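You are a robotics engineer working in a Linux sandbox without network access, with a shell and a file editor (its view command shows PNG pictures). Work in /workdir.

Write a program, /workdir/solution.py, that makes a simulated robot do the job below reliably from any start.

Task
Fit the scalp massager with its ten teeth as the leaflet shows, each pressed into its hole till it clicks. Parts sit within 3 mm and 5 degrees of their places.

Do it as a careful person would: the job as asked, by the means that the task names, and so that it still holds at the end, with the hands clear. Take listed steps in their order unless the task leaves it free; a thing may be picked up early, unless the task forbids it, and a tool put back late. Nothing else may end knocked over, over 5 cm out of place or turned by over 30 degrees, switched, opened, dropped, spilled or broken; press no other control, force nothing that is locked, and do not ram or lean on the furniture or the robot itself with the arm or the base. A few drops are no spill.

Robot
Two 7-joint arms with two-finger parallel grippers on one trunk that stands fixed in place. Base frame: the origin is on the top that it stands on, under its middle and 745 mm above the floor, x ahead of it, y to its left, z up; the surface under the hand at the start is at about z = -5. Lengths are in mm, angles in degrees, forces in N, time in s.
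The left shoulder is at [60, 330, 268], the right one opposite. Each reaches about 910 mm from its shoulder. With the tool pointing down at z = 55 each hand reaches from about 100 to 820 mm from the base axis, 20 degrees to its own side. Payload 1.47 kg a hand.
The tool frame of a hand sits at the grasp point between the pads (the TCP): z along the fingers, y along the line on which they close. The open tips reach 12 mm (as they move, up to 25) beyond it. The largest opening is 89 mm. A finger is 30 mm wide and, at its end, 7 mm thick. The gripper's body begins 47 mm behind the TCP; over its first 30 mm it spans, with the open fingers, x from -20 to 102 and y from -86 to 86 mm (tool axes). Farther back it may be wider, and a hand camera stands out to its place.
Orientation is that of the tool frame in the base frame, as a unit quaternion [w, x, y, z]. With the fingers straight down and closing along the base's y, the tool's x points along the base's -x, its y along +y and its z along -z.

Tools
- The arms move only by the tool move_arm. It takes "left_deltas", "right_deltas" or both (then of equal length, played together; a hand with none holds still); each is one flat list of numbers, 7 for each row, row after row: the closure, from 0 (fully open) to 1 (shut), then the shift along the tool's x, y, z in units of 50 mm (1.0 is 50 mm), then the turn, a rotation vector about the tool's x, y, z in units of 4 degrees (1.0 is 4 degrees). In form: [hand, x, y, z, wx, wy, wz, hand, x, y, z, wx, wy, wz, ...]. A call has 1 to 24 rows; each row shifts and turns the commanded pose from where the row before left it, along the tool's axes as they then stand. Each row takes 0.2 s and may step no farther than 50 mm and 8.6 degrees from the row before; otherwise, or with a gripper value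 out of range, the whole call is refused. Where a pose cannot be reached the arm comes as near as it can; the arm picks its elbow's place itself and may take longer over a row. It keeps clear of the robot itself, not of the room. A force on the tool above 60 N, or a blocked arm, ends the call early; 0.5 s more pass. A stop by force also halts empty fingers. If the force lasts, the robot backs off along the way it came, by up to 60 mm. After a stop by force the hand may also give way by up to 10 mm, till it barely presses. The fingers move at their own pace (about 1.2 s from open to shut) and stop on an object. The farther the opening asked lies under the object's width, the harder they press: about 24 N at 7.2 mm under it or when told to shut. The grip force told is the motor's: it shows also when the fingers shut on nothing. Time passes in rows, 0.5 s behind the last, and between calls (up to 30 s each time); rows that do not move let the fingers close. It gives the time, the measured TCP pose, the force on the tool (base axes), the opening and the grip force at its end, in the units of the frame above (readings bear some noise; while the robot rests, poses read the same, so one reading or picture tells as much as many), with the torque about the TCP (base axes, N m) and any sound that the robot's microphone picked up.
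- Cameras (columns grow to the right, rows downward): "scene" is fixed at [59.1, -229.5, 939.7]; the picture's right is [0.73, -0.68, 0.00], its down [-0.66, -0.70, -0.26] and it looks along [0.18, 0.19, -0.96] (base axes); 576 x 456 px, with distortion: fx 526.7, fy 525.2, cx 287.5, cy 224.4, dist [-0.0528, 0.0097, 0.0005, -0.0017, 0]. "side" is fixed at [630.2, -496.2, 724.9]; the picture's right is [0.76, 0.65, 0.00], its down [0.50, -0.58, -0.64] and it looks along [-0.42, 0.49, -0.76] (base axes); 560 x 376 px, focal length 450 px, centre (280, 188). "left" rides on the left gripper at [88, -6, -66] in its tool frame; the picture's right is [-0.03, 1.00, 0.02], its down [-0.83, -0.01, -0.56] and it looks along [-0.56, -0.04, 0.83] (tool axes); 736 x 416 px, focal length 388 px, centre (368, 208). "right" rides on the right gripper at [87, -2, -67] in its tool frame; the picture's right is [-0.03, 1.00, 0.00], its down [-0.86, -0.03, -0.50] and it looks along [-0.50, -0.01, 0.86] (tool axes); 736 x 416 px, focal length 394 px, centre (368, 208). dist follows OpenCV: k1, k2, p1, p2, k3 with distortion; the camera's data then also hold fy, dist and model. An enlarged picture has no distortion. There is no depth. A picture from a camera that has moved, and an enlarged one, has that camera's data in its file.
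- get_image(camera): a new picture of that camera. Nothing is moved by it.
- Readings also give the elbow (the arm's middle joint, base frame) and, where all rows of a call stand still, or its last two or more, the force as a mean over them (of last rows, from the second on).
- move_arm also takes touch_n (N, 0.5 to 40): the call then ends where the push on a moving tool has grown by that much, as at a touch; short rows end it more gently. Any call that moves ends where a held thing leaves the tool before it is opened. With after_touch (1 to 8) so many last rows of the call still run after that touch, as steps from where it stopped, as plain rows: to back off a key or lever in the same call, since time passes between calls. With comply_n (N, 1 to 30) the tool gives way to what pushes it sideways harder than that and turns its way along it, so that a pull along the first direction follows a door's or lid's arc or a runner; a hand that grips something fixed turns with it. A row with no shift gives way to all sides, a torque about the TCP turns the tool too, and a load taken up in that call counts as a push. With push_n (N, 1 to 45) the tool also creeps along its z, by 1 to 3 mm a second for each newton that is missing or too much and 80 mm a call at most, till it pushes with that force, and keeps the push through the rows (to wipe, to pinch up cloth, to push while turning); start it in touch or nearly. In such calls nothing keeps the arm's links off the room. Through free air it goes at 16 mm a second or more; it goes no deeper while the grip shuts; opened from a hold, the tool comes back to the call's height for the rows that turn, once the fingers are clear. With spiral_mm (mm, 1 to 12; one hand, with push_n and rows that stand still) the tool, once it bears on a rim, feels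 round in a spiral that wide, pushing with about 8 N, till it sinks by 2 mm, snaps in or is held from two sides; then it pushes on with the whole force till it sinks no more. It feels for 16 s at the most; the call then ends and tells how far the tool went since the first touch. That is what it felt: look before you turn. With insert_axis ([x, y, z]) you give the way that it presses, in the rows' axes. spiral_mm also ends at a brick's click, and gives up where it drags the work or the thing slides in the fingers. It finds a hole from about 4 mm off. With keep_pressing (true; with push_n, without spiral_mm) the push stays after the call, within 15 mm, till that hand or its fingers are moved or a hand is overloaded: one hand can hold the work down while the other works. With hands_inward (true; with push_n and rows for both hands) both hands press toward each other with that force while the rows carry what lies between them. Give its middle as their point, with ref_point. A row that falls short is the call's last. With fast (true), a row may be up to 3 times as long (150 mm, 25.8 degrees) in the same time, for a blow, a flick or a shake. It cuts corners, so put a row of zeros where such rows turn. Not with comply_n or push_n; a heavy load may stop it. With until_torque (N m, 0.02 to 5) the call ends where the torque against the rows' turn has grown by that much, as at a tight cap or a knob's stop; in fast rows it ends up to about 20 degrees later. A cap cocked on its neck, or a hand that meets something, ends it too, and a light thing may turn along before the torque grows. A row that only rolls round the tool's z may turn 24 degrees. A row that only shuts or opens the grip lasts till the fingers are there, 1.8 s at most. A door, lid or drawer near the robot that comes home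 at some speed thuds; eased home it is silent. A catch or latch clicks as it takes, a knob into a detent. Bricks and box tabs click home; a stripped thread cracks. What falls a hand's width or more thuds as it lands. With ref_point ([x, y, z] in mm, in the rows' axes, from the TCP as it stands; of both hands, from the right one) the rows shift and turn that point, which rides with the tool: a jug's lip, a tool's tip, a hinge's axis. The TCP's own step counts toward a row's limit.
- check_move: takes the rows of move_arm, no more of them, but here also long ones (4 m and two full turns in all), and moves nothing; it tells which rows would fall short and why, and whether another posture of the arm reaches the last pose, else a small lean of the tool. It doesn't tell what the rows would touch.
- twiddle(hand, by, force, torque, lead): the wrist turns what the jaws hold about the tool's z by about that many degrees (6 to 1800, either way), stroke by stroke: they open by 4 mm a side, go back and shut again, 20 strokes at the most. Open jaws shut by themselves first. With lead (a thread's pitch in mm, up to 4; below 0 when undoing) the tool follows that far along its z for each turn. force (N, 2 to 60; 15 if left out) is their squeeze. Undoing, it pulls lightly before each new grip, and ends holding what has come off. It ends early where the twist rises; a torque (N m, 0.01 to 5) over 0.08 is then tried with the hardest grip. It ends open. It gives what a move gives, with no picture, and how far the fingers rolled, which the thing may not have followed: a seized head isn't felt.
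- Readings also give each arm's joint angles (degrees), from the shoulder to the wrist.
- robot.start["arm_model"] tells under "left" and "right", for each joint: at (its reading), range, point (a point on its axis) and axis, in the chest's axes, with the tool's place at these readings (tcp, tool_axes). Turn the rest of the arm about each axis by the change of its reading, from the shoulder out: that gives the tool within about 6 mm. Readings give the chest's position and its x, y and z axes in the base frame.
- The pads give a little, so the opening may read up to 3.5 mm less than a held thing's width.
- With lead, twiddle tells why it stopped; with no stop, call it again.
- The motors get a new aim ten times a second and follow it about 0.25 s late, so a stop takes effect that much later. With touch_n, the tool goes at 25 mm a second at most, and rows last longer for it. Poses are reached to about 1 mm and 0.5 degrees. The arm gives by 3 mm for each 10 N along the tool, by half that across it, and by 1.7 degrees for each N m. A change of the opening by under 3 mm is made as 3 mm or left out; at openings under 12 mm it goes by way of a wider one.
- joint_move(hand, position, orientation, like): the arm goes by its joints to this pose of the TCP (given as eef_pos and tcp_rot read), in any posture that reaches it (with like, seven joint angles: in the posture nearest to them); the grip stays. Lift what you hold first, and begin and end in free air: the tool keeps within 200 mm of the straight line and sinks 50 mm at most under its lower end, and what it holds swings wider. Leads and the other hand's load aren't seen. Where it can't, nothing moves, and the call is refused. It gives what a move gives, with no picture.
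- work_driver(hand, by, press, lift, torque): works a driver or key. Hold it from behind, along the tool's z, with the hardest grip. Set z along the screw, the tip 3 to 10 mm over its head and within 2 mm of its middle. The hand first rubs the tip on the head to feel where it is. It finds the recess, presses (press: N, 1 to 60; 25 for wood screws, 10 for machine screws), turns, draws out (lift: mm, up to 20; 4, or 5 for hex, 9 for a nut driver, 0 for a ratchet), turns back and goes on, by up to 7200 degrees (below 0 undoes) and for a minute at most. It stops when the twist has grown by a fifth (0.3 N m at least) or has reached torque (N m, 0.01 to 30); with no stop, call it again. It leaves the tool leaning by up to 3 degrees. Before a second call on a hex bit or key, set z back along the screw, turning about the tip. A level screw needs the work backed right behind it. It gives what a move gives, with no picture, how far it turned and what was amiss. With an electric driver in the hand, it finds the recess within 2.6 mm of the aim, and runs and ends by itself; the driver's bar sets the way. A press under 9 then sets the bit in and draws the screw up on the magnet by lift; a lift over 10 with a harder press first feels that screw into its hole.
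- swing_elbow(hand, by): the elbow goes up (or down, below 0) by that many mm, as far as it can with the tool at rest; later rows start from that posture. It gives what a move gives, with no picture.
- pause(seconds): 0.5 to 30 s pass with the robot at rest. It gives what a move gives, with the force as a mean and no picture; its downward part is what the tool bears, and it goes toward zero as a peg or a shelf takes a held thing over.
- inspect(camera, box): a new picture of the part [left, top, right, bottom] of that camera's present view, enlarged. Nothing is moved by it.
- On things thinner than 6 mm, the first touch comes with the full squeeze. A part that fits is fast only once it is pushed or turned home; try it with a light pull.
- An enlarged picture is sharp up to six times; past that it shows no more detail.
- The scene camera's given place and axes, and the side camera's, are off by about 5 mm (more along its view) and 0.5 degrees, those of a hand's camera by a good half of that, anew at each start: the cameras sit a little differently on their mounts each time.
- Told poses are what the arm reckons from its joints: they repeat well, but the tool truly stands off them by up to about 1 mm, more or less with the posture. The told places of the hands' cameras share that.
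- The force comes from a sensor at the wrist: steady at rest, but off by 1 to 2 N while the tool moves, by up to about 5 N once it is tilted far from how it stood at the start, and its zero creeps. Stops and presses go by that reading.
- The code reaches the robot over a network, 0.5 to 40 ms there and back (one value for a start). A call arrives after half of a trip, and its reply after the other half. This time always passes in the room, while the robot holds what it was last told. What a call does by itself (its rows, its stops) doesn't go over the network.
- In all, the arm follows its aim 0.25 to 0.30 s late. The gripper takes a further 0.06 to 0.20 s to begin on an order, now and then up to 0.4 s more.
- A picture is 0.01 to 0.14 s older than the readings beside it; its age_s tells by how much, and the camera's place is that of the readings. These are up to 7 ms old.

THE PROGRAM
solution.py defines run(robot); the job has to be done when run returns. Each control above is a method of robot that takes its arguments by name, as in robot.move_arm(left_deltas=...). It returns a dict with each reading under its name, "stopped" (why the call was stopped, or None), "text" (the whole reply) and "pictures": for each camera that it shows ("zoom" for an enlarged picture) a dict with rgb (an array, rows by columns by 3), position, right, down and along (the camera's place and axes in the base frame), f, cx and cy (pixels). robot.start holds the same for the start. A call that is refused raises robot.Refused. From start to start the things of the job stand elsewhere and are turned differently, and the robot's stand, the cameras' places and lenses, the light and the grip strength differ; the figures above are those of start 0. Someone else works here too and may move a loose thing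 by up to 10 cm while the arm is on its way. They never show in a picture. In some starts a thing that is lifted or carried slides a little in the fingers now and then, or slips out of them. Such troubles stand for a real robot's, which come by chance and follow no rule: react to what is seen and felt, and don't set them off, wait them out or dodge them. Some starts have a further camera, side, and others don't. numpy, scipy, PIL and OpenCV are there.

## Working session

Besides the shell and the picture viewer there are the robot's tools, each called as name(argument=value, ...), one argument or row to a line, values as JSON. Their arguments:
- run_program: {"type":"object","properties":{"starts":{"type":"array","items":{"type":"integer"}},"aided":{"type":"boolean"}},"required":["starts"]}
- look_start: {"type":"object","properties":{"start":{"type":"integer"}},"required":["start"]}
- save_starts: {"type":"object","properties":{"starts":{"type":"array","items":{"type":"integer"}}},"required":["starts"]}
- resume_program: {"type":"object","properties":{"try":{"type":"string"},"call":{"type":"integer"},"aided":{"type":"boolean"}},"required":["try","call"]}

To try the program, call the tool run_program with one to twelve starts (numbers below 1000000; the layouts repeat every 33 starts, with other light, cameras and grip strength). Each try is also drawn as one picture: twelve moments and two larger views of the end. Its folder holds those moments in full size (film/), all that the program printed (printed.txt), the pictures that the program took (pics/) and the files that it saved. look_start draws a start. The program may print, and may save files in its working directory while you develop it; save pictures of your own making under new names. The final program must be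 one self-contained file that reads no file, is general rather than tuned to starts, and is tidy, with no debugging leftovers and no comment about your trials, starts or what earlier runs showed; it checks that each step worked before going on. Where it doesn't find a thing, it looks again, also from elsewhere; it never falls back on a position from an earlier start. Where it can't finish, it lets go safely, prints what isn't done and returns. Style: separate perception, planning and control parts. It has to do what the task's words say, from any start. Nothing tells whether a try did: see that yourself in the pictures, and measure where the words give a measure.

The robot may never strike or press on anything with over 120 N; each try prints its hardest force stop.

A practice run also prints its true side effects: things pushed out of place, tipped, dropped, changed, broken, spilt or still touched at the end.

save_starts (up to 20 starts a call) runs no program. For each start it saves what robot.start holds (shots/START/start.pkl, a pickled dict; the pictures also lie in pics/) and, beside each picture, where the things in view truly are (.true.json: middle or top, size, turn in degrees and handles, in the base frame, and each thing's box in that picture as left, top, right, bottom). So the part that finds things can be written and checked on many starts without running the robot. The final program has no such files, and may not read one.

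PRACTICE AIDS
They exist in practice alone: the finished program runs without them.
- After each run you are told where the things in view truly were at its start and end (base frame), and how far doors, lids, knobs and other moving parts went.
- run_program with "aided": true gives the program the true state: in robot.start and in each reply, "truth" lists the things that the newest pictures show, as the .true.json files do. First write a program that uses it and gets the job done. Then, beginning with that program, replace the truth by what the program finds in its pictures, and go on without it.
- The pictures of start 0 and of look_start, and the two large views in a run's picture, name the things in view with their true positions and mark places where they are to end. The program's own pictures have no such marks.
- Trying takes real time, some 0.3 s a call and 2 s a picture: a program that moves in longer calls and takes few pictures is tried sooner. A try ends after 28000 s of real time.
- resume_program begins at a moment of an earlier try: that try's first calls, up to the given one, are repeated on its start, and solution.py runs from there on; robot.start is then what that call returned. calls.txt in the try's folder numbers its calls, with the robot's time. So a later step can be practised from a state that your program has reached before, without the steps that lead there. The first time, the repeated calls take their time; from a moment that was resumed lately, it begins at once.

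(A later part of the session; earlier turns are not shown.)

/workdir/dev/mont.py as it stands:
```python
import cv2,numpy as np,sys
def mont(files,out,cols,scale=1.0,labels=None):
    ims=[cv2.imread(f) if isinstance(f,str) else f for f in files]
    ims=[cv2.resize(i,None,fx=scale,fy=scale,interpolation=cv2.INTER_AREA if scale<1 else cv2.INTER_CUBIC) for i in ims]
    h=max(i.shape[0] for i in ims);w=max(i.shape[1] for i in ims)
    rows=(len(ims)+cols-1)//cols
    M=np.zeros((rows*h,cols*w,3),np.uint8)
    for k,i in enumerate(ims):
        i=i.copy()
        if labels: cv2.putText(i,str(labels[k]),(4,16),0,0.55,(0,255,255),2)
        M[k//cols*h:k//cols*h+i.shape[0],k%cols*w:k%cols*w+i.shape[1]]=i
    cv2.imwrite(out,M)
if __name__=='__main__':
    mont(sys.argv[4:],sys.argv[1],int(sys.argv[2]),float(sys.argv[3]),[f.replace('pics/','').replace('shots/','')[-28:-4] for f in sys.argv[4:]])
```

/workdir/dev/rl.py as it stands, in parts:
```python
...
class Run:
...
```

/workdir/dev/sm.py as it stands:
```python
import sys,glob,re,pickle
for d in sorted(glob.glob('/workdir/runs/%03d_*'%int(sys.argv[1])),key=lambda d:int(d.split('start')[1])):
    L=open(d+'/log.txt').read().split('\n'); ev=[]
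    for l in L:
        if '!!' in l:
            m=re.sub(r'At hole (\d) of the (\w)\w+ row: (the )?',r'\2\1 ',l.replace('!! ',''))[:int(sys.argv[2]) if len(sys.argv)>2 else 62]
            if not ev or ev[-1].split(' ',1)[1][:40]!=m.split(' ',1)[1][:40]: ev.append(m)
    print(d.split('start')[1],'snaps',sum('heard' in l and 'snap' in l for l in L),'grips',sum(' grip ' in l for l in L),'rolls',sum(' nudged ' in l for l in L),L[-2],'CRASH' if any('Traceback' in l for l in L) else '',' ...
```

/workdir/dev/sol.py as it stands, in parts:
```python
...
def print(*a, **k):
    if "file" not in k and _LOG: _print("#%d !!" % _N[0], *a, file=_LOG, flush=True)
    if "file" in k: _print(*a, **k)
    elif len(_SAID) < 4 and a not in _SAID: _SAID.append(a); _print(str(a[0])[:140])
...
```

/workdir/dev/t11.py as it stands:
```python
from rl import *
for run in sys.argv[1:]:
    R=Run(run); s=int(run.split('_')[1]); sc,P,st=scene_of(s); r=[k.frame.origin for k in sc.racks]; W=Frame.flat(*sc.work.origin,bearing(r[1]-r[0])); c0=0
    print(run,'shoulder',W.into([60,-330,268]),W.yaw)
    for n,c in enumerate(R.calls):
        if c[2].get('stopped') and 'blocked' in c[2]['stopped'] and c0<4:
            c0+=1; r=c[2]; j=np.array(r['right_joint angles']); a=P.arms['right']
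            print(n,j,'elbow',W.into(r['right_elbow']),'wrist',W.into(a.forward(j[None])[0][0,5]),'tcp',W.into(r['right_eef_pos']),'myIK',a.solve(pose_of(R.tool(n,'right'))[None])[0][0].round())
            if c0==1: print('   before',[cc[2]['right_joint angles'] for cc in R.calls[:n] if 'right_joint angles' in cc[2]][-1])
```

run_program(
  starts=[4,9,12,13,14,17,18,22],
  aided=true,
)

```text
start 4: the program ran to its end; ended at 976 s after 684 calls; force stops 0; side effects: none; picture: runs/017_start4/film.png
truly, at the start (base frame, mm): long wooden tooth middle [232.0, 310.0, 29.0], turned 83.0 degrees; medium wooden tooth middle [261.0, -87.0, 25.0], turned 15.0 degrees; short wooden tooth middle [211.0, 378.0, -3.0], turned -12.0 degrees; medium wooden tooth middle [270.0, -42.0, 25.0], turned 85.0 degrees; long wooden tooth middle [206.0, 348.0, 29.0], turned 84.0 degrees; long wooden tooth middle [253.0, 351.0, 29.0], turned -95.0 degrees; medium wooden tooth middle [181.0, -74.0, 25.0], turned -7.0 degrees; short wooden tooth middle [278.0, 348.0, -3.0], turned 84.0 degrees; medium wooden tooth middle [217.0, -103.0, 25.0], turned -135.0 degrees; long wooden tooth middle [226.0, -58.0, 29.0], turned 9.0 degrees; small steel beaker middle [95.0, 737.0, 19.0], turned -57.0 degrees; orange rice basket middle [0.0, 718.0, 12.0], turned -141.0 degrees; leaflet middle [492.0, 99.0, 118.0], turned -75.0 degrees; teal soaking cup middle [101.0, 884.0, 16.0], turned -97.0 degrees; muslin middle [218.0, 619.0, 13.0], its own corners [[299.0, 569.0, -7.0], [269.0, 680.0, -6.0], [165.0, 669.0, -7.0], [190.0, 493.0, -7.0]], 21% lying open; yellow coarse sieve middle [-113.0, 800.0, 4.0], turned -120.0 degrees
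truly, at the end (base frame, mm): long wooden tooth middle [232.0, 310.0, 29.0], turned 88.0 degrees; medium wooden tooth middle [224.0, 154.0, 26.0], turned -72.0 degrees; short wooden tooth middle [198.0, 180.0, 22.0], turned 124.0 degrees; medium wooden tooth middle [222.0, 191.0, 26.0], turned 133.0 degrees; long wooden tooth middle [206.0, 348.0, 29.0], turned 84.0 degrees; long wooden tooth middle [225.0, 135.0, 30.0], turned 176.0 degrees; medium wooden tooth middle [197.0, 199.0, 26.0], turned 130.0 degrees; short wooden tooth middle [223.0, 172.0, 22.0], turned -159.0 degrees; medium wooden tooth middle [199.0, 162.0, 26.0], turned 78.0 degrees; long wooden tooth middle [221.0, 210.0, 30.0], turned 43.0 degrees; tooth rack middle [232.0, -77.0, 2.0], turned -70.0 degrees; green rubber mat middle [210.0, 128.0, -6.0], turned -86.0 degrees; wooden massager back middle [213.0, 131.0, 4.0], turned -87.0 degrees
At hole 3 of the far row: the fingers did not get the loose tooth.
At hole 1 of the near row: the tooth slipped out of the fingers.
At hole 1 of the near row: the left arm fell short of its goal.
Not done: long tooth in hole 1 of the near row; long tooth in hole 5 of the near row
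CRASH SystemExit('DEV missing long')

start 9: the program ran to its end; ended at 643 s after 448 calls; force stops 0; side effects: none; picture: runs/017_start9/film.png
truly, at the start (base frame, mm): long wooden tooth middle [294.0, -279.0, 29.0], turned -60.0 degrees; medium wooden tooth middle [342.0, -273.0, 25.0], turned 100.0 degrees; short wooden tooth middle [278.0, 52.0, -4.0], turned -89.0 degrees; medium wooden tooth middle [322.0, -316.0, 25.0], turned 167.0 degrees; long wooden tooth middle [390.0, -268.0, 29.0], turned -54.0 degrees; long wooden tooth middle [370.0, -311.0, 29.0], turned 57.0 degrees; medium wooden tooth middle [306.0, 124.0, 25.0], turned -77.0 degrees; short wooden tooth middle [281.0, 165.0, -4.0], turned -111.0 degrees; medium wooden tooth middle [257.0, 122.0, 25.0], turned -79.0 degrees; long wooden tooth middle [283.0, 82.0, 29.0], turned 48.0 degrees; leaflet middle [531.0, -89.0, 126.0], turned -90.0 degrees; tooth rack middle [344.0, -294.0, 0.0], turned -84.0 degrees; tooth rack middle [258.0, 102.0, 0.0], turned -88.0 degrees; wooden massager back middle [291.0, -90.0, 3.0], turned -79.0 degrees; green rubber mat middle [291.0, -91.0, -7.0], turned -79.0 degrees
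truly, at the end (base frame, mm): long wooden tooth middle [278.0, -79.0, 30.0], turned 161.0 degrees; medium wooden tooth middle [267.0, -22.0, 26.0], turned 72.0 degrees; short wooden tooth middle [270.0, -41.0, 22.0], turned -139.0 degrees; medium wooden tooth middle [274.0, -60.0, 26.0], turned 103.0 degrees; long wooden tooth middle [290.0, -8.0, 30.0], turned -29.0 degrees; long wooden tooth middle [263.0, -4.0, 30.0], turned -172.0 degrees; medium wooden tooth middle [293.0, -27.0, 26.0], turned -6.0 degrees; short wooden tooth middle [297.0, -46.0, 22.0], turned -169.0 degrees; medium wooden tooth middle [301.0, -65.0, 26.0], turned -98.0 degrees; long wooden tooth middle [304.0, -84.0, 30.0], turned 14.0 degrees; wooden massager back middle [293.0, -89.0, 3.0], turned -79.0 degrees; green rubber mat middle [291.0, -91.0, -7.0], turned -79.0 degrees; small steel beaker middle [171.0, 541.0, 18.0], turned -49.0 degrees; tooth rack middle [258.0, 101.0, 0.0], turned -88.0 degrees; leaflet middle [531.0, -89.0, 126.0], turned -90.0 degrees; orange rice basket middle [40.0, 563.0, 12.0], turned -122.0 degrees
At hole 2 of the near row: the right arm was stopped on its way (stopped in row 17 (right hand): the held thing left the tool; the commanded
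At hole 2 of the near row: the tooth slipped out of the fingers.
All ten teeth have clicked home.

start 12: the program ran to its end; ended at 783 s after 576 calls; force stops 0; side effects: none; picture: runs/017_start12/film.png
truly, at the start (base frame, mm): long wooden tooth middle [272.0, 91.0, 34.0], turned 42.0 degrees; medium wooden tooth middle [291.0, -324.0, 30.0], turned 9.0 degrees; short wooden tooth middle [205.0, 148.0, 0.0], turned -77.0 degrees; medium wooden tooth middle [239.0, 127.0, 30.0], turned 143.0 degrees; long wooden tooth middle [288.0, 137.0, 34.0], turned -169.0 degrees; long wooden tooth middle [339.0, -313.0, 34.0], turned -122.0 degrees; medium wooden tooth middle [355.0, -267.0, 30.0], turned 149.0 degrees; short wooden tooth middle [237.0, 55.0, 0.0], turned -97.0 degrees; medium wooden tooth middle [306.0, -278.0, 30.0], turned 144.0 degrees; long wooden tooth middle [257.0, -289.0, 34.0], turned -31.0 degrees; leaflet middle [535.0, -146.0, 128.0], turned -85.0 degrees; tooth rack middle [310.0, -298.0, 5.0], turned -77.0 degrees; tooth rack middle [243.0, 107.0, 5.0], turned -79.0 degrees; wooden massager back middle [266.0, -93.0, 7.0], turned -82.0 degrees; green rubber mat middle [266.0, -94.0, -3.0], turned -82.0 degrees; muslin middle [236.0, 397.0, 16.0], its own corners [[321.0, 353.0, -4.0], [282.0, 461.0, -4.0], [179.0, 442.0, -4.0], [218.0, 269.0, -4.0]], 21% lying open
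truly, at the end (base frame, mm): long wooden tooth middle [269.0, -10.0, 35.0], turned -114.0 degrees; medium wooden tooth middle [250.0, -62.0, 31.0], turned 108.0 degrees; short wooden tooth middle [247.0, -43.0, 27.0], turned 174.0 degrees; medium wooden tooth middle [277.0, -68.0, 31.0], turned 77.0 degrees; long wooden tooth middle [280.0, -88.0, 35.0], turned 170.0 degrees; long wooden tooth middle [242.0, -4.0, 35.0], turned -27.0 degrees; medium wooden tooth middle [272.0, -29.0, 31.0], turned -157.0 degrees; short wooden tooth middle [274.0, -49.0, 27.0], turned -44.0 degrees; medium wooden tooth middle [244.0, -23.0, 31.0], turned -102.0 degrees; long wooden tooth middle [253.0, -82.0, 35.0], turned 52.0 degrees; wooden massager back middle [268.0, -93.0, 7.0], turned -82.0 degrees; green rubber mat middle [266.0, -94.0, -3.0], turned -82.0 degrees; tooth rack middle [243.0, 107.0, 5.0], turned -79.0 degrees; tooth rack middle [311.0, -298.0, 5.0], turned -77.0 degrees; leaflet middle [535.0, -146.0, 128.0], turned -85.0 degrees; muslin middle [236.0, 397.0, 16.0], its own corners [[321.0, 353.0, -4.0], [282.0, 461.0, -4.0], [179.0, 442.0, -4.0], [218.0, 269.0, -4.0]], 21% lying open
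All ten teeth have clicked home.

start 13: the program ran to its end; ended at 796 s after 496 calls; force stops 0; side effects: none; picture: runs/017_start13/film.png
truly, at the start (base frame, mm): long wooden tooth middle [249.0, -103.0, 34.0], turned 53.0 degrees; medium wooden tooth middle [163.0, -72.0, 30.0], turned -117.0 degrees; short wooden tooth middle [235.0, 296.0, 2.0], turned -9.0 degrees; medium wooden tooth middle [277.0, 373.0, 30.0], turned -34.0 degrees; long wooden tooth middle [323.0, 366.0, 34.0], turned 66.0 degrees; long wooden tooth middle [215.0, -131.0, 34.0], turned -48.0 degrees; medium wooden tooth middle [293.0, 332.0, 30.0], turned 82.0 degrees; short wooden tooth middle [346.0, 318.0, 2.0], turned 84.0 degrees; medium wooden tooth middle [206.0, -88.0, 30.0], turned -115.0 degrees; long wooden tooth middle [171.0, -116.0, 34.0], turned 120.0 degrees; leaflet middle [467.0, 185.0, 130.0], turned -99.0 degrees; muslin middle [378.0, 607.0, 19.0], its own corners [[443.0, 536.0, -2.0], [444.0, 651.0, -1.0], [341.0, 669.0, -2.0], [317.0, 492.0, -2.0]], 21% lying open; wooden massager back middle [269.0, 123.0, 9.0], turned -98.0 degrees; green rubber mat middle [269.0, 122.0, 0.0], turned -98.0 degrees; tooth rack middle [200.0, -106.0, 7.0], turned -110.0 degrees; tooth rack middle [274.0, 354.0, 7.0], turned -100.0 degrees
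truly, at the end (base frame, mm): long wooden tooth middle [295.0, 196.0, 35.0], turned 66.0 degrees; medium wooden tooth middle [293.0, 178.0, 31.0], turned -109.0 degrees; short wooden tooth middle [290.0, 160.0, 27.0], turned 10.0 degrees; medium wooden tooth middle [265.0, 154.0, 31.0], turned -142.0 degrees; long wooden tooth middle [273.0, 208.0, 35.0], turned -80.0 degrees; long wooden tooth middle [285.0, 124.0, 35.0], turned -175.0 degrees; medium wooden tooth middle [270.0, 190.0, 31.0], turned -29.0 degrees; short wooden tooth middle [268.0, 172.0, 27.0], turned -51.0 degrees; medium wooden tooth middle [288.0, 142.0, 31.0], turned 89.0 degrees; long wooden tooth middle [263.0, 136.0, 35.0], turned -36.0 degrees; wooden massager back middle [273.0, 122.0, 9.0], turned -98.0 degrees; green rubber mat middle [269.0, 122.0, 0.0], turned -98.0 degrees; leaflet middle [467.0, 185.0, 130.0], turned -99.0 degrees; tooth rack middle [274.0, 354.0, 7.0], turned -100.0 degrees; tooth rack middle [200.0, -106.0, 7.0], turned -110.0 degrees
At hole 3 of the far row: the left arm was stopped on its way (stopped in row 10 (left hand): the held thing left the tool; the commanded po
At hole 3 of the far row: the tooth slipped out of the fingers.
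At hole 4 of the near row: the left arm was stopped on its way (stopped in row 6 (left hand): the held thing left the tool; the commanded po
At hole 4 of the near row: the tooth slipped out of the fingers.

start 14: the program ran to its end; ended at 622 s after 446 calls; force stops 0; side effects: none; picture: runs/017_start14/film.png
truly, at the start (base frame, mm): long wooden tooth middle [292.0, -143.0, 36.0], turned 76.0 degrees; medium wooden tooth middle [305.0, 321.0, 32.0], turned -112.0 degrees; short wooden tooth middle [382.0, 217.0, 3.0], turned -109.0 degrees; medium wooden tooth middle [398.0, 297.0, 32.0], turned -73.0 degrees; long wooden tooth middle [274.0, -100.0, 36.0], turned -54.0 degrees; long wooden tooth middle [365.0, 264.0, 36.0], turned 57.0 degrees; medium wooden tooth middle [321.0, -107.0, 32.0], turned 176.0 degrees; short wooden tooth middle [405.0, 327.0, 4.0], turned -2.0 degrees; medium wooden tooth middle [319.0, 276.0, 32.0], turned -80.0 degrees; long wooden tooth middle [352.0, 309.0, 36.0], turned -54.0 degrees; tooth rack middle [271.0, -119.0, 8.0], turned -99.0 degrees; tooth rack middle [347.0, 290.0, 8.0], turned -104.0 degrees; leaflet middle [553.0, 63.0, 124.0], turned -91.0 degrees; wooden massager back middle [329.0, 90.0, 11.0], turned -103.0 degrees; green rubber mat middle [329.0, 89.0, 1.0], turned -103.0 degrees; muslin middle [440.0, 566.0, 20.0], its own corners [[504.0, 494.0, -1.0], [506.0, 610.0, 0.0], [404.0, 629.0, -1.0], [377.0, 453.0, -1.0]], 21% lying open
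truly, at the end (base frame, mm): long wooden tooth middle [323.0, 108.0, 37.0], turned -87.0 degrees; medium wooden tooth middle [327.0, 127.0, 33.0], turned 146.0 degrees; short wooden tooth middle [354.0, 131.0, 29.0], turned 107.0 degrees; medium wooden tooth middle [358.0, 149.0, 33.0], turned -10.0 degrees; long wooden tooth middle [345.0, 94.0, 37.0], turned 128.0 degrees; long wooden tooth middle [362.0, 168.0, 37.0], turned 165.0 degrees; medium wooden tooth middle [349.0, 112.0, 33.0], turned 43.0 degrees; short wooden tooth middle [331.0, 145.0, 29.0], turned 49.0 degrees; medium wooden tooth middle [335.0, 164.0, 33.0], turned -18.0 degrees; long wooden tooth middle [340.0, 182.0, 37.0], turned 48.0 degrees; wooden massager back middle [332.0, 93.0, 11.0], turned -103.0 degrees; green rubber mat middle [329.0, 89.0, 1.0], turned -103.0 degrees; leaflet middle [553.0, 63.0, 124.0], turned -91.0 degrees; tooth rack middle [347.0, 290.0, 8.0], turned -104.0 degrees; tooth rack middle [271.0, -119.0, 8.0], turned -99.0 degrees
At hole 3 of the far row: the right arm was stopped on its way (stopped in row 1 (right hand): the arm was blocked (forearm on something out
All ten teeth have clicked home.

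start 17: the program ran to its end; ended at 203 s after 106 calls; force stops 0; side effects: none; picture: runs/017_start17/film.png
truly, at the start (base frame, mm): long wooden tooth middle [173.0, -108.0, 30.0], turned 43.0 degrees; medium wooden tooth middle [174.0, 322.0, 26.0], turned -21.0 degrees; short wooden tooth middle [275.0, 331.0, -1.0], turned 80.0 degrees; medium wooden tooth middle [188.0, 279.0, 26.0], turned 8.0 degrees; long wooden tooth middle [219.0, 312.0, 30.0], turned -138.0 degrees; long wooden tooth middle [234.0, 269.0, 30.0], turned -57.0 degrees; medium wooden tooth middle [143.0, -143.0, 26.0], turned -90.0 degrees; short wooden tooth middle [154.0, 347.0, -1.0], turned -17.0 degrees; medium wooden tooth middle [127.0, -100.0, 26.0], turned -118.0 degrees; long wooden tooth middle [265.0, 302.0, 30.0], turned 117.0 degrees; leaflet middle [410.0, -7.0, 135.0], turned -93.0 degrees; small steel beaker middle [255.0, 734.0, 19.0], turned -123.0 degrees; muslin middle [306.0, 570.0, 15.0], its own corners [[370.0, 499.0, -6.0], [372.0, 614.0, -5.0], [269.0, 632.0, -6.0], [244.0, 456.0, -6.0]], 21% lying open; orange rice basket middle [130.0, 727.0, 13.0], turned -68.0 degrees; teal soaking cup middle [231.0, 845.0, 17.0], turned -45.0 degrees; yellow coarse sieve middle [94.0, 812.0, 7.0], turned -97.0 degrees
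truly, at the end (base frame, mm): long wooden tooth middle [173.0, -108.0, 30.0], turned 43.0 degrees; medium wooden tooth middle [174.0, 322.0, 26.0], turned -21.0 degrees; short wooden tooth middle [191.0, 102.0, 24.0], turned -26.0 degrees; medium wooden tooth middle [188.0, 279.0, 26.0], turned 8.0 degrees; long wooden tooth middle [219.0, 312.0, 30.0], turned -138.0 degrees; long wooden tooth middle [234.0, 269.0, 30.0], turned -57.0 degrees; medium wooden tooth middle [143.0, -143.0, 26.0], turned -90.0 degrees; short wooden tooth middle [154.0, 347.0, -1.0], turned -17.0 degrees; medium wooden tooth middle [127.0, -100.0, 26.0], turned -118.0 degrees; long wooden tooth middle [265.0, 302.0, 30.0], turned 117.0 degrees; wooden massager back middle [172.0, 64.0, 6.0], turned -100.0 degrees; green rubber mat middle [172.0, 63.0, -4.0], turned -101.0 degrees; leaflet middle [410.0, -7.0, 135.0], turned -93.0 degrees; tooth rack middle [215.0, 293.0, 3.0], turned -102.0 degrees; tooth rack middle [124.0, -119.0, 3.0], turned -100.0 degrees; yellow coarse sieve middle [94.0, 812.0, 7.0], turned -97.0 degrees
At hole 3 of the near row: no short tooth is in reach.
Giving up: hole 3 of the near row could not be fitted.
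Not done: short tooth in hole 3 of the near row; medium tooth in hole 2 of the far row; medium tooth in hole 4 of the far row; medium tooth

start 18: the program ran to its end; ended at 4568 s after 33265 calls; force stops 0; side effects: none; picture: runs/017_start18/film.png
truly, at the start (base frame, mm): long wooden tooth middle [178.0, -106.0, 30.0], turned -24.0 degrees; medium wooden tooth middle [199.0, 374.0, 26.0], turned 67.0 degrees; short wooden tooth middle [241.0, 413.0, -4.0], turned -114.0 degrees; medium wooden tooth middle [270.0, 322.0, 26.0], turned 80.0 degrees; long wooden tooth middle [164.0, -58.0, 30.0], turned -38.0 degrees; long wooden tooth middle [300.0, 362.0, 30.0], turned 147.0 degrees; medium wooden tooth middle [213.0, -71.0, 26.0], turned 131.0 degrees; short wooden tooth middle [192.0, 303.0, -4.0], turned 173.0 degrees; medium wooden tooth middle [219.0, 329.0, 26.0], turned -176.0 degrees; long wooden tooth middle [250.0, 368.0, 30.0], turned 149.0 degrees; leaflet middle [458.0, 12.0, 131.0], turned -83.0 degrees; orange rice basket middle [184.0, 777.0, 11.0], turned -65.0 degrees; yellow coarse sieve middle [82.0, 872.0, 3.0], turned -118.0 degrees; small steel beaker middle [293.0, 774.0, 18.0], turned -106.0 degrees; wooden massager back middle [212.0, 146.0, 3.0], turned -101.0 degrees; green rubber mat middle [212.0, 145.0, -7.0], turned -101.0 degrees
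truly, at the end (base frame, mm): long wooden tooth middle [178.0, -105.0, 30.0], turned -24.0 degrees; medium wooden tooth middle [199.0, 374.0, 26.0], turned 67.0 degrees; short wooden tooth middle [234.0, 186.0, 23.0], turned 109.0 degrees; medium wooden tooth middle [270.0, 322.0, 26.0], turned 79.0 degrees; long wooden tooth middle [164.0, -57.0, 30.0], turned -38.0 degrees; long wooden tooth middle [300.0, 361.0, 30.0], turned 147.0 degrees; medium wooden tooth middle [238.0, 206.0, 29.0], turned -25.0 degrees; short wooden tooth middle [210.0, 201.0, 23.0], turned -145.0 degrees; medium wooden tooth middle [219.0, 328.0, 26.0], turned -176.0 degrees; long wooden tooth middle [250.0, 368.0, 30.0], turned 149.0 degrees; leaflet middle [458.0, 12.0, 131.0], turned -83.0 degrees; tooth rack middle [159.0, -78.0, 1.0], turned -104.0 degrees; green rubber mat middle [212.0, 145.0, -7.0], turned -101.0 degrees; wooden massager back middle [213.0, 145.0, 3.0], turned -101.0 degrees
At hole 3 of the near row: the left arm fell short of its goal.
At hole 2 of the far row: the left arm fell short of its goal.
At hole 2 of the far row: the tooth's top is out of reach.
Giving up: hole 2 of the far row could not be fitted.

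start 22: the program ran to its end; ended at 642 s after 417 calls; force stops 0; side effects: none; picture: runs/017_start22/film.png
truly, at the start (base frame, mm): long wooden tooth middle [298.0, 9.0, 38.0], turned -52.0 degrees; medium wooden tooth middle [323.0, -32.0, 34.0], turned 122.0 degrees; short wooden tooth middle [281.0, 337.0, 5.0], turned 82.0 degrees; medium wooden tooth middle [308.0, 427.0, 34.0], turned -129.0 degrees; long wooden tooth middle [210.0, 413.0, 38.0], turned 102.0 degrees; long wooden tooth middle [347.0, 9.0, 38.0], turned -2.0 degrees; medium wooden tooth middle [289.0, 383.0, 34.0], turned -59.0 degrees; short wooden tooth middle [310.0, 327.0, 5.0], turned -82.0 degrees; medium wooden tooth middle [259.0, 420.0, 34.0], turned 53.0 degrees; long wooden tooth middle [240.0, 376.0, 38.0], turned -150.0 degrees; tooth rack middle [298.0, -12.0, 9.0], turned -90.0 degrees; leaflet middle [552.0, 203.0, 128.0], turned -83.0 degrees; wooden massager back middle [280.0, 183.0, 12.0], turned -90.0 degrees; green rubber mat middle [280.0, 182.0, 2.0], turned -90.0 degrees; yellow coarse sieve middle [1.0, 804.0, 11.0], turned -85.0 degrees; orange rice basket middle [81.0, 858.0, 20.0], turned -37.0 degrees
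truly, at the end (base frame, mm): long wooden tooth middle [294.0, 264.0, 39.0], turned 38.0 degrees; medium wooden tooth middle [294.0, 244.0, 35.0], turned -58.0 degrees; short wooden tooth middle [268.0, 235.0, 31.0], turned 45.0 degrees; medium wooden tooth middle [293.0, 205.0, 35.0], turned 109.0 degrees; long wooden tooth middle [267.0, 196.0, 39.0], turned -19.0 degrees; long wooden tooth middle [293.0, 185.0, 39.0], turned 72.0 degrees; medium wooden tooth middle [268.0, 254.0, 35.0], turned -134.0 degrees; short wooden tooth middle [294.0, 224.0, 31.0], turned -15.0 degrees; medium wooden tooth middle [268.0, 215.0, 35.0], turned -68.0 degrees; long wooden tooth middle [269.0, 274.0, 39.0], turned 104.0 degrees; wooden massager back middle [280.0, 182.0, 12.0], turned -91.0 degrees; green rubber mat middle [280.0, 182.0, 2.0], turned -90.0 degrees; yellow coarse sieve middle [1.0, 804.0, 11.0], turned -85.0 degrees; tooth rack middle [262.0, 400.0, 9.0], turned -82.0 degrees; tooth rack middle [298.0, -12.0, 9.0], turned -90.0 degrees; orange rice basket middle [81.0, 858.0, 20.0], turned -37.0 degrees
All ten teeth have clicked home.
```

```bash
cd /workdir; python3 dev/sm.py 17; grep -h posture runs/017_start1[34]/log.txt | cut -c1-120 | head -8; grep -c posture runs/017*/log.txt | cut -d/ -f2- | tr '\n' ' '; python3 dev/t11.py 17_14; grep -v "  F \|check\|sight\|held" runs/017_start18/log.txt | cut -c1-130 | sed -n '22,100p'
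```

```text
4 snaps 8 grips 10 rolls 6 #684 real 1053.1 cpu 202.2 CRASH | #57 f3 fingers did not get the loose tooth. | #475 n1 tooth slipped out of the fingers. | #534 n1 left arm fell short of its goal. | #684 Not done: long tooth in hole 1 of the near row; long toot
9 snaps 10 grips 14 rolls 0 #448 real 633.3 cpu 70.7  | #201 n2 right arm was stopped on its way (stopped in row 17 (r | #201 n2 tooth slipped out of the fingers. | #448 All ten teeth have clicked home.
12 snaps 10 grips 12 rolls 3 #576 real 778.4 cpu 87.7  | #576 All ten teeth have clicked home.
13 snaps 10 grips 15 rolls 1 #496 real 847.2 cpu 131.9  | #40 f3 left arm was stopped on its way (stopped in row 10 (lef | #40 f3 tooth slipped out of the fingers. | #301 n4 left arm was stopped on its way (stopped in row 6 (lef | #301 n4 tooth slipped out of the fingers. | #496 All ten teeth have clicked home.
14 snaps 10 grips 12 rolls 1 #446 real 625.8 cpu 62.6  | #67 f3 right arm was stopped on its way (stopped in row 1 (rig | #446 All ten teeth have clicked home.
17 snaps 1 grips 2 rolls 0 #106 real 264.7 cpu 75.2  | #102 n3 no short tooth is in reach. | #102 Giving up: hole 3 of the near row could not be fitted. | #106 Not done: short tooth in hole 3 of the near row; medium t
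18 snaps 2 grips 19 rolls 6 #33265 real 18700.4 cpu 2684.8  | #155 n3 left arm fell short of its goal. | #550 f2 left arm fell short of its goal. | #30348 f2 tooth's top is out of reach. | #33265 Giving up: hole 2 of the far row could not be fitted. | #33265 Not done: medium tooth in hole 2 of the far row; medium
22 snaps 10 grips 12 rolls 0 #417 real 639.3 cpu 63.6  | #417 All ten teeth have clicked home.
#205 posture right 32.2 [0.437 -0.391 0.02] [-0.061 -0.543 0.565] 345.8
#328 posture left 68.9 [5.6 3.5 -0.792] [-0.132 -0.26 -0.381] 550.3
#208 posture right 51.0 [-0.965 0.91 -0.037] [0.259 -0.742 -0.533] 313.9
017_start12/log.txt:1 017_start13/log.txt:2 017_start14/log.txt:1 017_start17/log.txt:1 017_start18/log.txt:4248 017_start22/log.txt:0 017_start4/log.txt:10 017_start9/log.txt:0 17_14 shoulder [ 462. -188.  268.] -100.49683342168247
67 [ -48.2   38.3   59.4  140.6   47.    37.3 -141.1] elbow [550.1   0.2 481.1] wrist [347.5 128.  224.8] tcp [162.2  92.5  48.6] myIK [  11.   21.   -0.  137.   74.   63. -156.]
   before [29.6, 22.2, -19.9, 137.2, 77.9, 70.2, -157.7]
#29 fingers left 0.446 [2.6 -5.6 -3.2]
#30 rack [247.0 346.8 9.7] [medium long long medium medium] [0.675 0.151 0.382] [0.591 0.72 1.3 0.704 0.893] [1.7 4.2]
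#30 option Option left 0.508 [266.0 378.8 188.5 225.0 -10.6 10.6] None  
#33 fingers left 0.44 [2.6 -5.5 -3.3]
#34 rack [248.4 346.0 9.7] [medium long long medium medium] [0.699 0.35] [0.66 0.695 1.3 0.71 1.4] [1.7 4.7]
#34 option Option left 0.504 [288.0 384.1 173.4 195.0 0 0] None  
#36 elbow left [31.0 -122.3 24.0] [16.0 -51.5 3.9] [0 -1 -0.1]
#38 fingers left 0.834 [5.9 -3.1 -7.1]
#39 rack [246.3 346.4 9.7] [medium long long medium medium] [0.869 0.826] [1.5 1.5 1.3 1.5 1.5] [2.4 7.3]
#39 option Option left 0.518 [208.1 -66.9 173.4 180.0 0 0] None  
#42 fingers left 0.808 [5.9 -3.1 -7.1]
#43 rack [158.6 -79.1 9.7] [None long medium None long] [0.793 0.75 0.804] [1.3 1.4 1.2 1.3 1.4] [2.4 6.7]
#43 option Option left 0.555 [173.6 -75.0 224.1 150.0 -7.5 -13.0] None  
#46 fingers left 0.845 [5.9 -3.1 -7.1]
#46 option Option left 0.49 [235.2 296.3 218.9 270.0 30.0 -0] None  
#49 elbow left [108.1 53.2 22.2] [52.9 22.7 4.9] [0.323 -0.451 0.542]
#51 fingers left 0.442 [2.6 -5.5 -3.3]
#51 candidate short 0.995 [192.6 303.9 -5.3] 172.5
#51 candidate short 0.977 [242.6 413.9 -5.3] 157.5
#51 candidate short 0.555 [180.1 305.2 -5.3] 157.5
#51 candidate short 0.514 [231.3 418.9 -5.3] 142.5
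#52 confirm [[192.3 304.6 -5.2] 172.2 0.906 165]
#53 confirm [[242.3 414.4 -5.1] -19.2 0.893 166]
#53 option Pick left 8.6 [243.3 417.4 16.8 70.8 -37.8 13.2] 51.7 [-11.7 0 18.9] False
#57 elbow left [-28.4 -116.2 18.9] [-12.3 -63.3 4.2] [0.334 -0.125 -0.304]
#58 posture left 64.6 [-0.464 2.7 -0.836] [0.234 -0.225 -0.404] 87.9
#60 elbow left [29.3 -116.3 24.5] [14.2 -50.6 3.9] [0.117 -0.185 -0.423]
#62 lying [[240.7 413.4 -4.8] -18.9 0.876 168]
#65 touch 1.4 [0 -0.6 0.2]
#67 grip 41.6 41.7 [-0.1 -0.9 0.3] [0.181 0.516 3.6]
#68 option Option left 3.4 [307.1 -26.4 20.3 195.0 11.8 -38.5] None  
#68   arms left -7.2
#68 park right 5.7 [4.7] [406.5 -130.0 240.0 -210.0]
#70   arms left 3.0
#70   arms left 0.318
#70   arms left 0.318
#70   arms left 3.0
#70 option Option left 3.8 [316.1 8.4 20.3 240.0 35.6 -18.9] None  
#70 park right 4.7 [3.6] [420.1 -27.9 350.0 -200.0]
#75 elbow left [47.1 115.0 25.3] [24.6 53.8 5.2] [-0.802 0.133 -0.8]
#76 posture left 59.3 [0.222 2.1 -0.53] [-0.502 0.333 -1.5] 122.6
#83 confirm [[317.4 12.8 -4.7] 150.0 0.837 167]
#83 option Pick right 1.9 [299.4 23.2 17.0 150.0 -27.5 -47.6] 24.0 [-12.6 0 20.3] True
#84 park left 10.2 [0.021] [317.2 636.4 240.0 350.0]
#89 lying [[316.5 12.5 -4.3] 150.3 0.853 178]
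#92 touch -0.163 [0 0 0.8]
#94 grip 9.7 10.7 [0 0 -0.2] [-0.289 0.279 0.837]
#95 option Option right 0.498 [246.4 167.7 45.4 124.3 30.0 20.6] None  
#98 elbow right [-104.4 58.6 24.0] [-50.2 27.8 4.5] [-0.483 -0.23 0.15]
#106 depth 8.3 [-0.2 -0.3 0.7] [0.292 -0.042]
#108 option Option right 0.845 [233.1 187.1 68.1 165.0 0 0] 0  
#109 park left 1.8 [0.076] [-100.6 771.7 240.0 410.0]
#116 top True [0.246 0.577 1.2]
#121   heard snap
#123 option Nudge left 13.5 [192.9 295.3 24.5 82.2 4.1 29.7] 0  
#124 park right 7.7 [0] [420.1 -27.9 350.0 -260.0]
#131 lying [[191.3 304.3 -4.9] 172.0 0.794 157]
#134 touch -0.995 [0.4 -0.8 1.7]
#136 nudged -1.2 [-1.2 -8.1 -1.2] [-1.09 -7.9 0] [0.8 -0.1 3.3]
#138 confirm [[191.0 300.0 -4.6] 171.3 0.803 158]
#138 option Nudge left 11.7 [192.1 294.6 25.1 81.3 4.6 29.7] 0  
#141 lying [[191.0 299.5 -4.1] 171.3 0.888 157]
#144 touch -2.0 [0.1 -0.5 0.3]
#146 nudged -1.2 [-2.3 -16.1 -2.1] [-2.4 -15.8 0] [0 -0.1 4.1]
#148 confirm [[189.7 291.6 -4.7] 169.3 0.853 155]
#148 option Pick left 9.4 [189.1 288.5 17.3 259.3 39.3 -7.5] 51.7 [-11.7 0 18.9] False
#154 lying [[190.7 291.6 -4.6] 168.6 0.802 167]
#155 !! At hole 3 of the near row: the left arm fell short of its goal.
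#155 option Option left 0.58 [178.8 239.0 233.4 270.0 15.0 -0] None  
#158 elbow left [108.6 66.6 24.2] [35.3 15.5 3.9] [-0.6 0.6 -0.635]
#161 fingers left 0.8 [5.7 -3.1 -6.6]
#161 candidate short 0.995 [192.2 292.9 -5.3] 165.0
#161 candidate short 0.561 [179.7 294.1 -5.3] 7.5
#161 candidate short 0.492 [204.7 289.1 -5.3] 150.0
#161 candidate short 0.312 [171.0 302.9 -5.3] 135.0
#162 confirm [[191.4 292.5 -5.1] 169.2 0.894 167]
#162 option Pick left 9.6 [190.8 289.4 16.8 259.2 39.3 -7.5] 51.7 [-11.7 0 18.9] False
#168 option Nudge right 12.2 [229.8 282.9 14.5 169.2 14.7 -2.8] 0  
#168 park left 8.6 [0.853] [-174.9 737.0 240.0 420.0]
```

```bash
cd /workdir; grep -v "  F \|check\|sight\|held\|elbow\|posture\|fingers\|candidate\|arms\|touch\|lying" runs/017_start18/log.txt | awk -F'[# ]' '$2>=168 && $2<=700' | cut -c1-100 | awk 'NR<=75'; echo ...;  awk -F'[# ]' '$2>=2000 && $2<=2012' runs/017_start18/log.txt | cut -c1-180 | head -20
```

```text
#168 option Nudge right 12.2 [229.8 282.9 14.5 169.2 14.7 -2.8] 0  
#168 park left 8.6 [0.853] [-174.9 737.0 240.0 420.0]
#180 nudged 1.2 [-34.3 6.6 1.8] [-39.3 7.5 0] [-0.1 -0.1 0.1]
#182 confirm [[154.6 298.4 -5.3] 169.8 0 0]
#182 option Option left 0.701 [180.5 239.9 233.4 270.0 15.0 -0] None  
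#182 park right 7.7 [0.013] [420.1 -27.9 350.0 -260.0]
#187 park right 7.7 [0.013] [420.1 -27.9 350.0 -200.0]
#192 park right 7.7 [0.023] [366.5 -72.9 240.0 -260.0]
#197 park right 7.7 [0] [406.5 -130.0 240.0 -210.0]
#201 park right 7.7 [0.536] [420.1 -27.9 240.0 -20.0]
#206 park right 7.7 [0.013] [420.1 -27.9 350.0 -140.0]
#211 park right 7.7 [0.023] [420.1 -27.9 350.0 -260.0]
#216 park right 7.7 [0.023] [420.1 -27.9 350.0 -200.0]
#221 park right 7.7 [0.021] [366.5 -72.9 240.0 -260.0]
#226 park right 7.7 [0.519] [420.1 -27.9 240.0 -20.0]
#231 park right 7.7 [0] [406.5 -130.0 240.0 -210.0]
#235 park right 7.7 [0.023] [420.1 -27.9 350.0 -140.0]
#240 park right 7.7 [0.038] [420.1 -27.9 350.0 -260.0]
#245 park right 7.7 [0.038] [420.1 -27.9 350.0 -200.0]
#250 park right 7.7 [0.018] [366.5 -72.9 240.0 -260.0]
#255 park right 7.7 [0.469] [420.1 -27.9 240.0 -20.0]
#260 park right 7.7 [0] [406.5 -130.0 240.0 -210.0]
#264 park right 7.7 [0.038] [420.1 -27.9 350.0 -140.0]
#269 park right 7.7 [0.059] [420.1 -27.9 350.0 -260.0]
#274 park right 7.7 [0.059] [420.1 -27.9 350.0 -200.0]
#279 park right 7.7 [0.028] [366.5 -72.9 240.0 -260.0]
#284 park right 7.7 [0.469] [420.1 -27.9 240.0 -20.0]
#289 park right 7.7 [0] [406.5 -130.0 240.0 -210.0]
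#293 park right 7.7 [0.059] [420.1 -27.9 350.0 -140.0]
#298 park right 7.7 [0.09] [420.1 -27.9 350.0 -260.0]
#303 park right 7.7 [0.09] [420.1 -27.9 350.0 -200.0]
#308 park right 7.7 [0] [406.5 -130.0 240.0 -270.0]
#313 park right 7.7 [0.068] [366.5 -72.9 240.0 -200.0]
#318 park right 7.7 [0.72] [420.1 -27.9 240.0 -20.0]
#323 park right 7.7 [0.09] [420.1 -27.9 350.0 -140.0]
#328 option Option right 0.99 [233.5 241.4 213.8 300.0 26.0 15.0] None  
#328 park left 7.0 [3.2] [-174.9 737.0 240.0 420.0]
#331 park left 6.9 [3.2] [-174.9 737.0 240.0 420.0]
#340 confirm [[158.6 296.4 -5.3] 169.6 0.817 162]
#340 option Pick right 6.5 [154.4 297.2 18.2 169.6 3.6 19.7] 24.0 [8.2 0 22.1] False
#341 park left 6.6 [3.2] [420.1 27.9 350.0 260.0]
#341 park left 6.6 [3.0] [467.1 95.0 350.0 210.0]
#341 park left 6.6 [3.0] [501.8 169.3 350.0 280.0]
#341 park left 6.6 [4.3] [460.1 330.0 350.0 300.0]
#341 park left 6.6 [3.2] [420.1 27.9 350.0 140.0]
#341 park left 6.6 [3.0] [467.1 95.0 350.0 270.0]
#342 park left 6.6 [3.2] [420.1 27.9 350.0 260.0]
#342 park left 6.6 [3.0] [467.1 95.0 350.0 210.0]
#342 park left 6.6 [3.0] [501.8 169.3 350.0 280.0]
#342 park left 6.6 [4.3] [460.1 330.0 350.0 300.0]
#342 park left 6.6 [3.2] [420.1 27.9 350.0 140.0]
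#342 park left 6.6 [3.0] [467.1 95.0 350.0 270.0]
#343 park left 7.0 [3.2] [420.1 27.9 350.0 260.0]
#343 park left 7.0 [3.0] [467.1 95.0 350.0 210.0]
#343 park left 7.0 [3.3] [501.8 169.3 350.0 280.0]
#343 park left 7.0 [3.2] [420.1 27.9 350.0 140.0]
#343 park left 7.0 [4.5] [460.1 330.0 350.0 300.0]
#343 park left 7.0 [3.0] [467.1 95.0 350.0 270.0]
#344 park left 7.0 [3.2] [420.1 27.9 350.0 260.0]
#344 park left 7.0 [3.0] [467.1 95.0 350.0 210.0]
#344 park left 7.0 [3.3] [501.8 169.3 350.0 280.0]
#344 park left 7.0 [3.2] [420.1 27.9 350.0 140.0]
#344 park left 7.0 [4.5] [460.1 330.0 350.0 300.0]
#344 park left 7.0 [3.0] [467.1 95.0 350.0 270.0]
#345 park left 7.1 [3.3] [420.1 27.9 350.0 260.0]
#345 park left 7.1 [3.2] [467.1 95.0 350.0 210.0]
#345 park left 7.1 [3.2] [467.1 95.0 350.0 270.0]
#345 park left 7.1 [3.3] [420.1 27.9 350.0 140.0]
#345 park left 7.1 [4.8] [460.1 330.0 350.0 300.0]
#345 park left 7.1 [3.9] [362.2 -30.0 350.0 190.0]
#345 option Pick left 6.9 [156.3 296.8 18.8 169.6 5.4 29.5] 24.0 [10.6 0 21.8] False
#346 park right 9.2 [0.091] [420.1 -27.9 350.0 -80.0]
#353 option Pick right 6.8 [156.3 296.8 18.8 169.6 5.4 29.5] 24.0 [10.6 0 21.8] False
#353 park left 3.4 [2.6] [454.0 399.5 350.0 310.0]
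#358 park left 7.2 [3.0] [-174.9 737.0 240.0 420.0]
...
#2000   check left hand would fall short: row 5, 6, 7, 8, 9, 10, 11, 12, 13, 14, 15, 16, 17, 18 (row 5: the arm would meet the robot's body; short by 29.0 mm and 9.
#2001   check left hand would fall short: row 1, 17, 18, 19 (row 1: the arm would meet the robot's body; short by 12.0 mm and 0.0 degrees; another posture of the ar
#2001 park left 5.1 [0.004] [173.0 640.1 240.0 130.0]
#2002   check left hand would fall short: row 9, 10, 11, 12, 13, 14, 15, 16 (row 9: the arm would meet the robot's body; short by 42.0 mm and 18.0 degrees; another 
#2003   check left hand would fall short: row 5, 6, 7, 8, 9, 10, 11, 12, 13, 14, 15, 16 (row 5: the arm would meet the robot's body; short by 14.0 mm and 4.0 degree
#2004   check left hand would fall short: row 9, 10, 11, 12, 13, 14, 15, 16, 17 (row 9: the arm would meet the robot's body; short by 30.0 mm and 13.0 degrees; anot
#2005   check left hand would fall short: row 5, 6, 7, 8, 9, 10, 11, 12, 13, 14, 15, 16, 17 (row 5: the arm would meet the robot's body; short by 14.0 mm and 4.0 de
#2006   check left hand would fall short: row 9, 10, 11, 12, 13, 14, 15, 16, 17 (row 9: the arm would meet the robot's body; short by 6.0 mm and 3.0 degrees; anothe
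#2006   arms right -7.6
#2006 park left 5.9 [0] [-76.7 705.9 240.0 170.0]
#2007   check left hand would fall short: row 6, 7, 8, 9, 10, 11, 12, 13, 14, 15, 16, 17, 18, 19, 20, 21, 22 (row 6: the arm would meet the robot's body; short by 5
#2008   check left hand would fall short: row 6, 7, 8, 9, 10, 11, 12, 13, 14, 15, 16, 17, 18, 19, 20, 21, 22, 23 (row 6: the arm would meet the robot's body; short 
#2009   check left hand would fall short: row 6, 7, 8, 9, 10, 11, 12, 13, 14, 15, 16, 17, 18, 19, 20, 21, 22, 23 (row 6: the arm would meet the robot's body; short 
#2010   check left hand would fall short: row 16, 17, 18, 19, 20 (row 16: joint 1, 7 at its end (1 is at the shoulder); short by 7.0 mm and 3.0 degrees; another pos
#2011   check left hand would fall short: row 6, 7, 8, 9, 10, 11, 12, 13, 14, 15, 16, 17, 18, 19, 20, 21, 22, 23, 24 (row 6: the arm would meet the robot's body; sh
#2011 park left 5.9 [0] [60.1 730.0 240.0 150.0]
#2012   check left hand would fall short: row 5, 6, 7, 8, 9, 10, 11, 12, 13, 14, 15, 16, 17, 18, 19, 20 (row 5: the arm would meet the robot's body; short by 7.0 mm
```

```bash
cd /workdir; python3 - <<'E'
import sys; sys.path.insert(0,'dev')
from rl import *
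r=Run('17_18')
import re
def sh(n):
    c,k,rep=r.calls[n]
    if c=='check_move': print(n,rep['text'][:330])
    elif 'left_eef_pos' in rep: print(n,c[:5],[a[:1] for a in k if 'deltas' in a], 'L',np.array(rep['left_eef_pos']).round(),np.array(rep['left_joint angles']).round(),'R',np.array(rep['right_eef_pos']).round(),np.array(rep['right_joint angles']).round())
for n in (153,155,179,181,183,184,188): sh(n)
print(r.calls[155][2]['text'][-400:])
last=[n for n in range(2001) if 'left_eef_pos' in r.calls[n][2]]
for n in [n for n in last if 540<n<=600][:8]+last[-3:]: sh(n)
print(len(last))
r.calls=r.calls[:2100]; pickle.dump((r.calls,r.views),open(r.d+'/calls.pkl','wb'))
E
grep -v "  F \|check\|sight\|held\|fingers\|candidate\|arms\|touch\|lying" runs/017_start18/log.txt | awk -F'[# ]' '$2>=520 && $2<=575' | cut -c1-110; du -sh runs/017_start18
```

```text
153 move_ ['l'] L [189. 288.  55.] [ 29. -27.  36. 176. -12.  58. 146.] R [422. -28. 350.] [ 27.  -1.  13.  98.   0.  83. 120.]
155 move_ ['l'] L [189. 288.  53.] [ 29. -26.  36. 176. -12.  57. 147.] R [422. -28. 350.] [ 27.  -1.  13.  98.   0.  83. 120.]
179 move_ ['r'] L [-173.  738.  238.] [-25. -23. -86. 114. -24.  70. 139.] R [228. 284.  16.] [ 56.  42.  20. 101. -25.  25. 101.]
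181 move_ ['r'] L [-173.  738.  238.] [-25. -23. -86. 114. -24.  70. 139.] R [193. 289.  16.] [ 60.  42.  18. 102. -25.  25. 105.]
183 right hand would fall short: row 1 (row 1: the arm would meet the other arm; short by 30.0 mm and 0.0 degrees; another posture of the arm reaches the last pose)
184 right hand would fall short: row 1 (row 1: the arm would meet the other arm; short by 30.0 mm and 0.0 degrees; another posture of the arm reaches the last pose)
188 right hand would fall short: row 1 (row 1: the arm would meet the other arm; short by 30.0 mm and 0.0 degrees; another posture of the arm reaches the last pose)
t_force: [-0.1, -0.2, 0.1]
right_wrist_torque: [0.03, -0.01, -0.01]
right_grip_width: 0.0
right_grasp_force: 22.7
right_joint angles: [27.0, -1.3, 12.8, 98.4, 0.2, 82.9, 119.5]
right_elbow: [93.9, -298.9, 562.1]
left joints allow a turn about the tool's z of: [270.0, 0.0]
chest position: [0.1, -0.0, 268.0]
chest axes: [[1.0, 0.0, 0.0], [0.0, 1.0, 0.0], [0.0, 0.0, 1.0]]
head pan, tilt: [25.8, 65.2]
541 swing [] L [ 83. 200. 399.] [-168.  -90.  -12.  127.  -24.  134. -146.] R [ 407. -129.  241.] [  2. -15.  26. 129.   7.  65.  54.]
542 move_ ['l'] L [107. 150. 398.] [-152.  -94.  -11.  121.  -32.  144. -141.] R [ 407. -129.  241.] [  2. -15.  26. 129.   7.  65.  54.]
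543 swing [] L [107. 150. 398.] [-172.  -90.  -18.  123.  -32.  134. -160.] R [ 407. -129.  241.] [  2. -15.  26. 129.   7.  65.  54.]
544 move_ ['l'] L [132. 100. 399.] [-157.  -94.  -16.  116.  -43.  145. -158.] R [ 407. -129.  241.] [  2. -15.  26. 129.   7.  65.  54.]
545 swing [] L [131. 100. 399.] [-173.  -89.  -23.  118.  -41.  134. -172.] R [ 407. -129.  241.] [  2. -15.  26. 129.   7.  65.  54.]
546 move_ ['l'] L [156.  50. 398.] [-159.  -94.  -20.  111.  -52.  144. -172.] R [ 407. -129.  241.] [  2. -15.  26. 129.   7.  65.  54.]
547 swing [] L [156.  50. 398.] [-159.  -94.  -20.  111.  -52.  144. -172.] R [ 407. -129.  241.] [  2. -15.  26. 129.   7.  65.  54.]
548 move_ ['l'] L [178.   3. 398.] [-143.  -97.  -12.  102.  -67.  156. -175.] R [ 407. -129.  241.] [  2. -15.  26. 129.   7.  65.  54.]
744 move_ ['r'] L [178.   3. 398.] [-143.  -97.  -12.  102.  -67.  156. -175.] R [218. -72.  60.] [  62.   -8.   -8.  156.   14.   39. -138.]
745 move_ ['r'] L [178.   3. 398.] [-143.  -97.  -12.  102.  -67.  156. -175.] R [218. -71.  60.] [  62.   -8.   -8.  156.   14.   39. -138.]
746 move_ ['r'] L [178.   3. 398.] [-143.  -97.  -12.  102.  -67.  156. -175.] R [218. -72.  85.] [  61.  -12.   -8.  155.   11.   44. -136.]
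259
#520 top True [0.229 0.281 1.19]
#525   heard snap
#527 option Pick left 1.9 [213.4 -72.0 61.6 210.0 -6.0 10.4] 24.0 [5.0 0 21.8] True
#527 park right 9.9 [3.5] [406.5 -130.0 240.0 -210.0]
#532 elbow left [119.5 40.8 25.1] [45.4 23.1 4.1] [0.251 -0.18 0.064]
#534 elbow left [117.7 41.2 10.6] [68.6 31.2 4.3] [0.493 -0.214 -0.736]
#537 elbow left [-55.1 558.8 14.9] [-55.1 558.6 14.4] [0.663 -0.009 -0.836]
#539 elbow left [-173.4 525.9 77.7] [-128.2 532.1 74.3] [0.441 -0.051 -0.836]
#541 elbow left [-131.8 509.0 130.7] [-389.4 289.6 122.2] [-0.182 -0.093 -0.836]
#543 elbow left [-351.3 332.0 184.2] [-381.4 242.7 162.6] [0.296 0.365 -1.5]
#545 elbow left [-342.8 278.9 218.1] [-363.7 207.3 194.6] [0.374 -0.077 -1.04]
#547 elbow left [-324.9 231.2 241.6] [-325.0 230.8 241.1] [0.751 0.281 -1.4]
#549 elbow left [-264.2 249.4 272.3] [-264.5 249.0 272.3] [-1.17 3.2 -1.3]
#550 !! At hole 2 of the far row: the left arm fell short of its goal.
#550 option Pick right 1.9 [211.4 -67.9 60.6 120.0 -10.4 -6.0] 24.0 [0 0 21.8] True
#550 park left 4.6 [0] [-52.8 640.1 240.0 170.0]
#555 park left 4.6 [0] [-100.6 771.7 240.0 170.0]
#560 park left 4.6 [0] [60.1 730.0 240.0 150.0]
#565 park left 4.6 [0] [-104.9 615.8 350.0 180.0]
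#570 park left 4.6 [0] [60.1 660.0 350.0 150.0]
#575 park left 4.6 [0] [173.0 640.1 240.0 130.0]
96M	runs/017_start18
```

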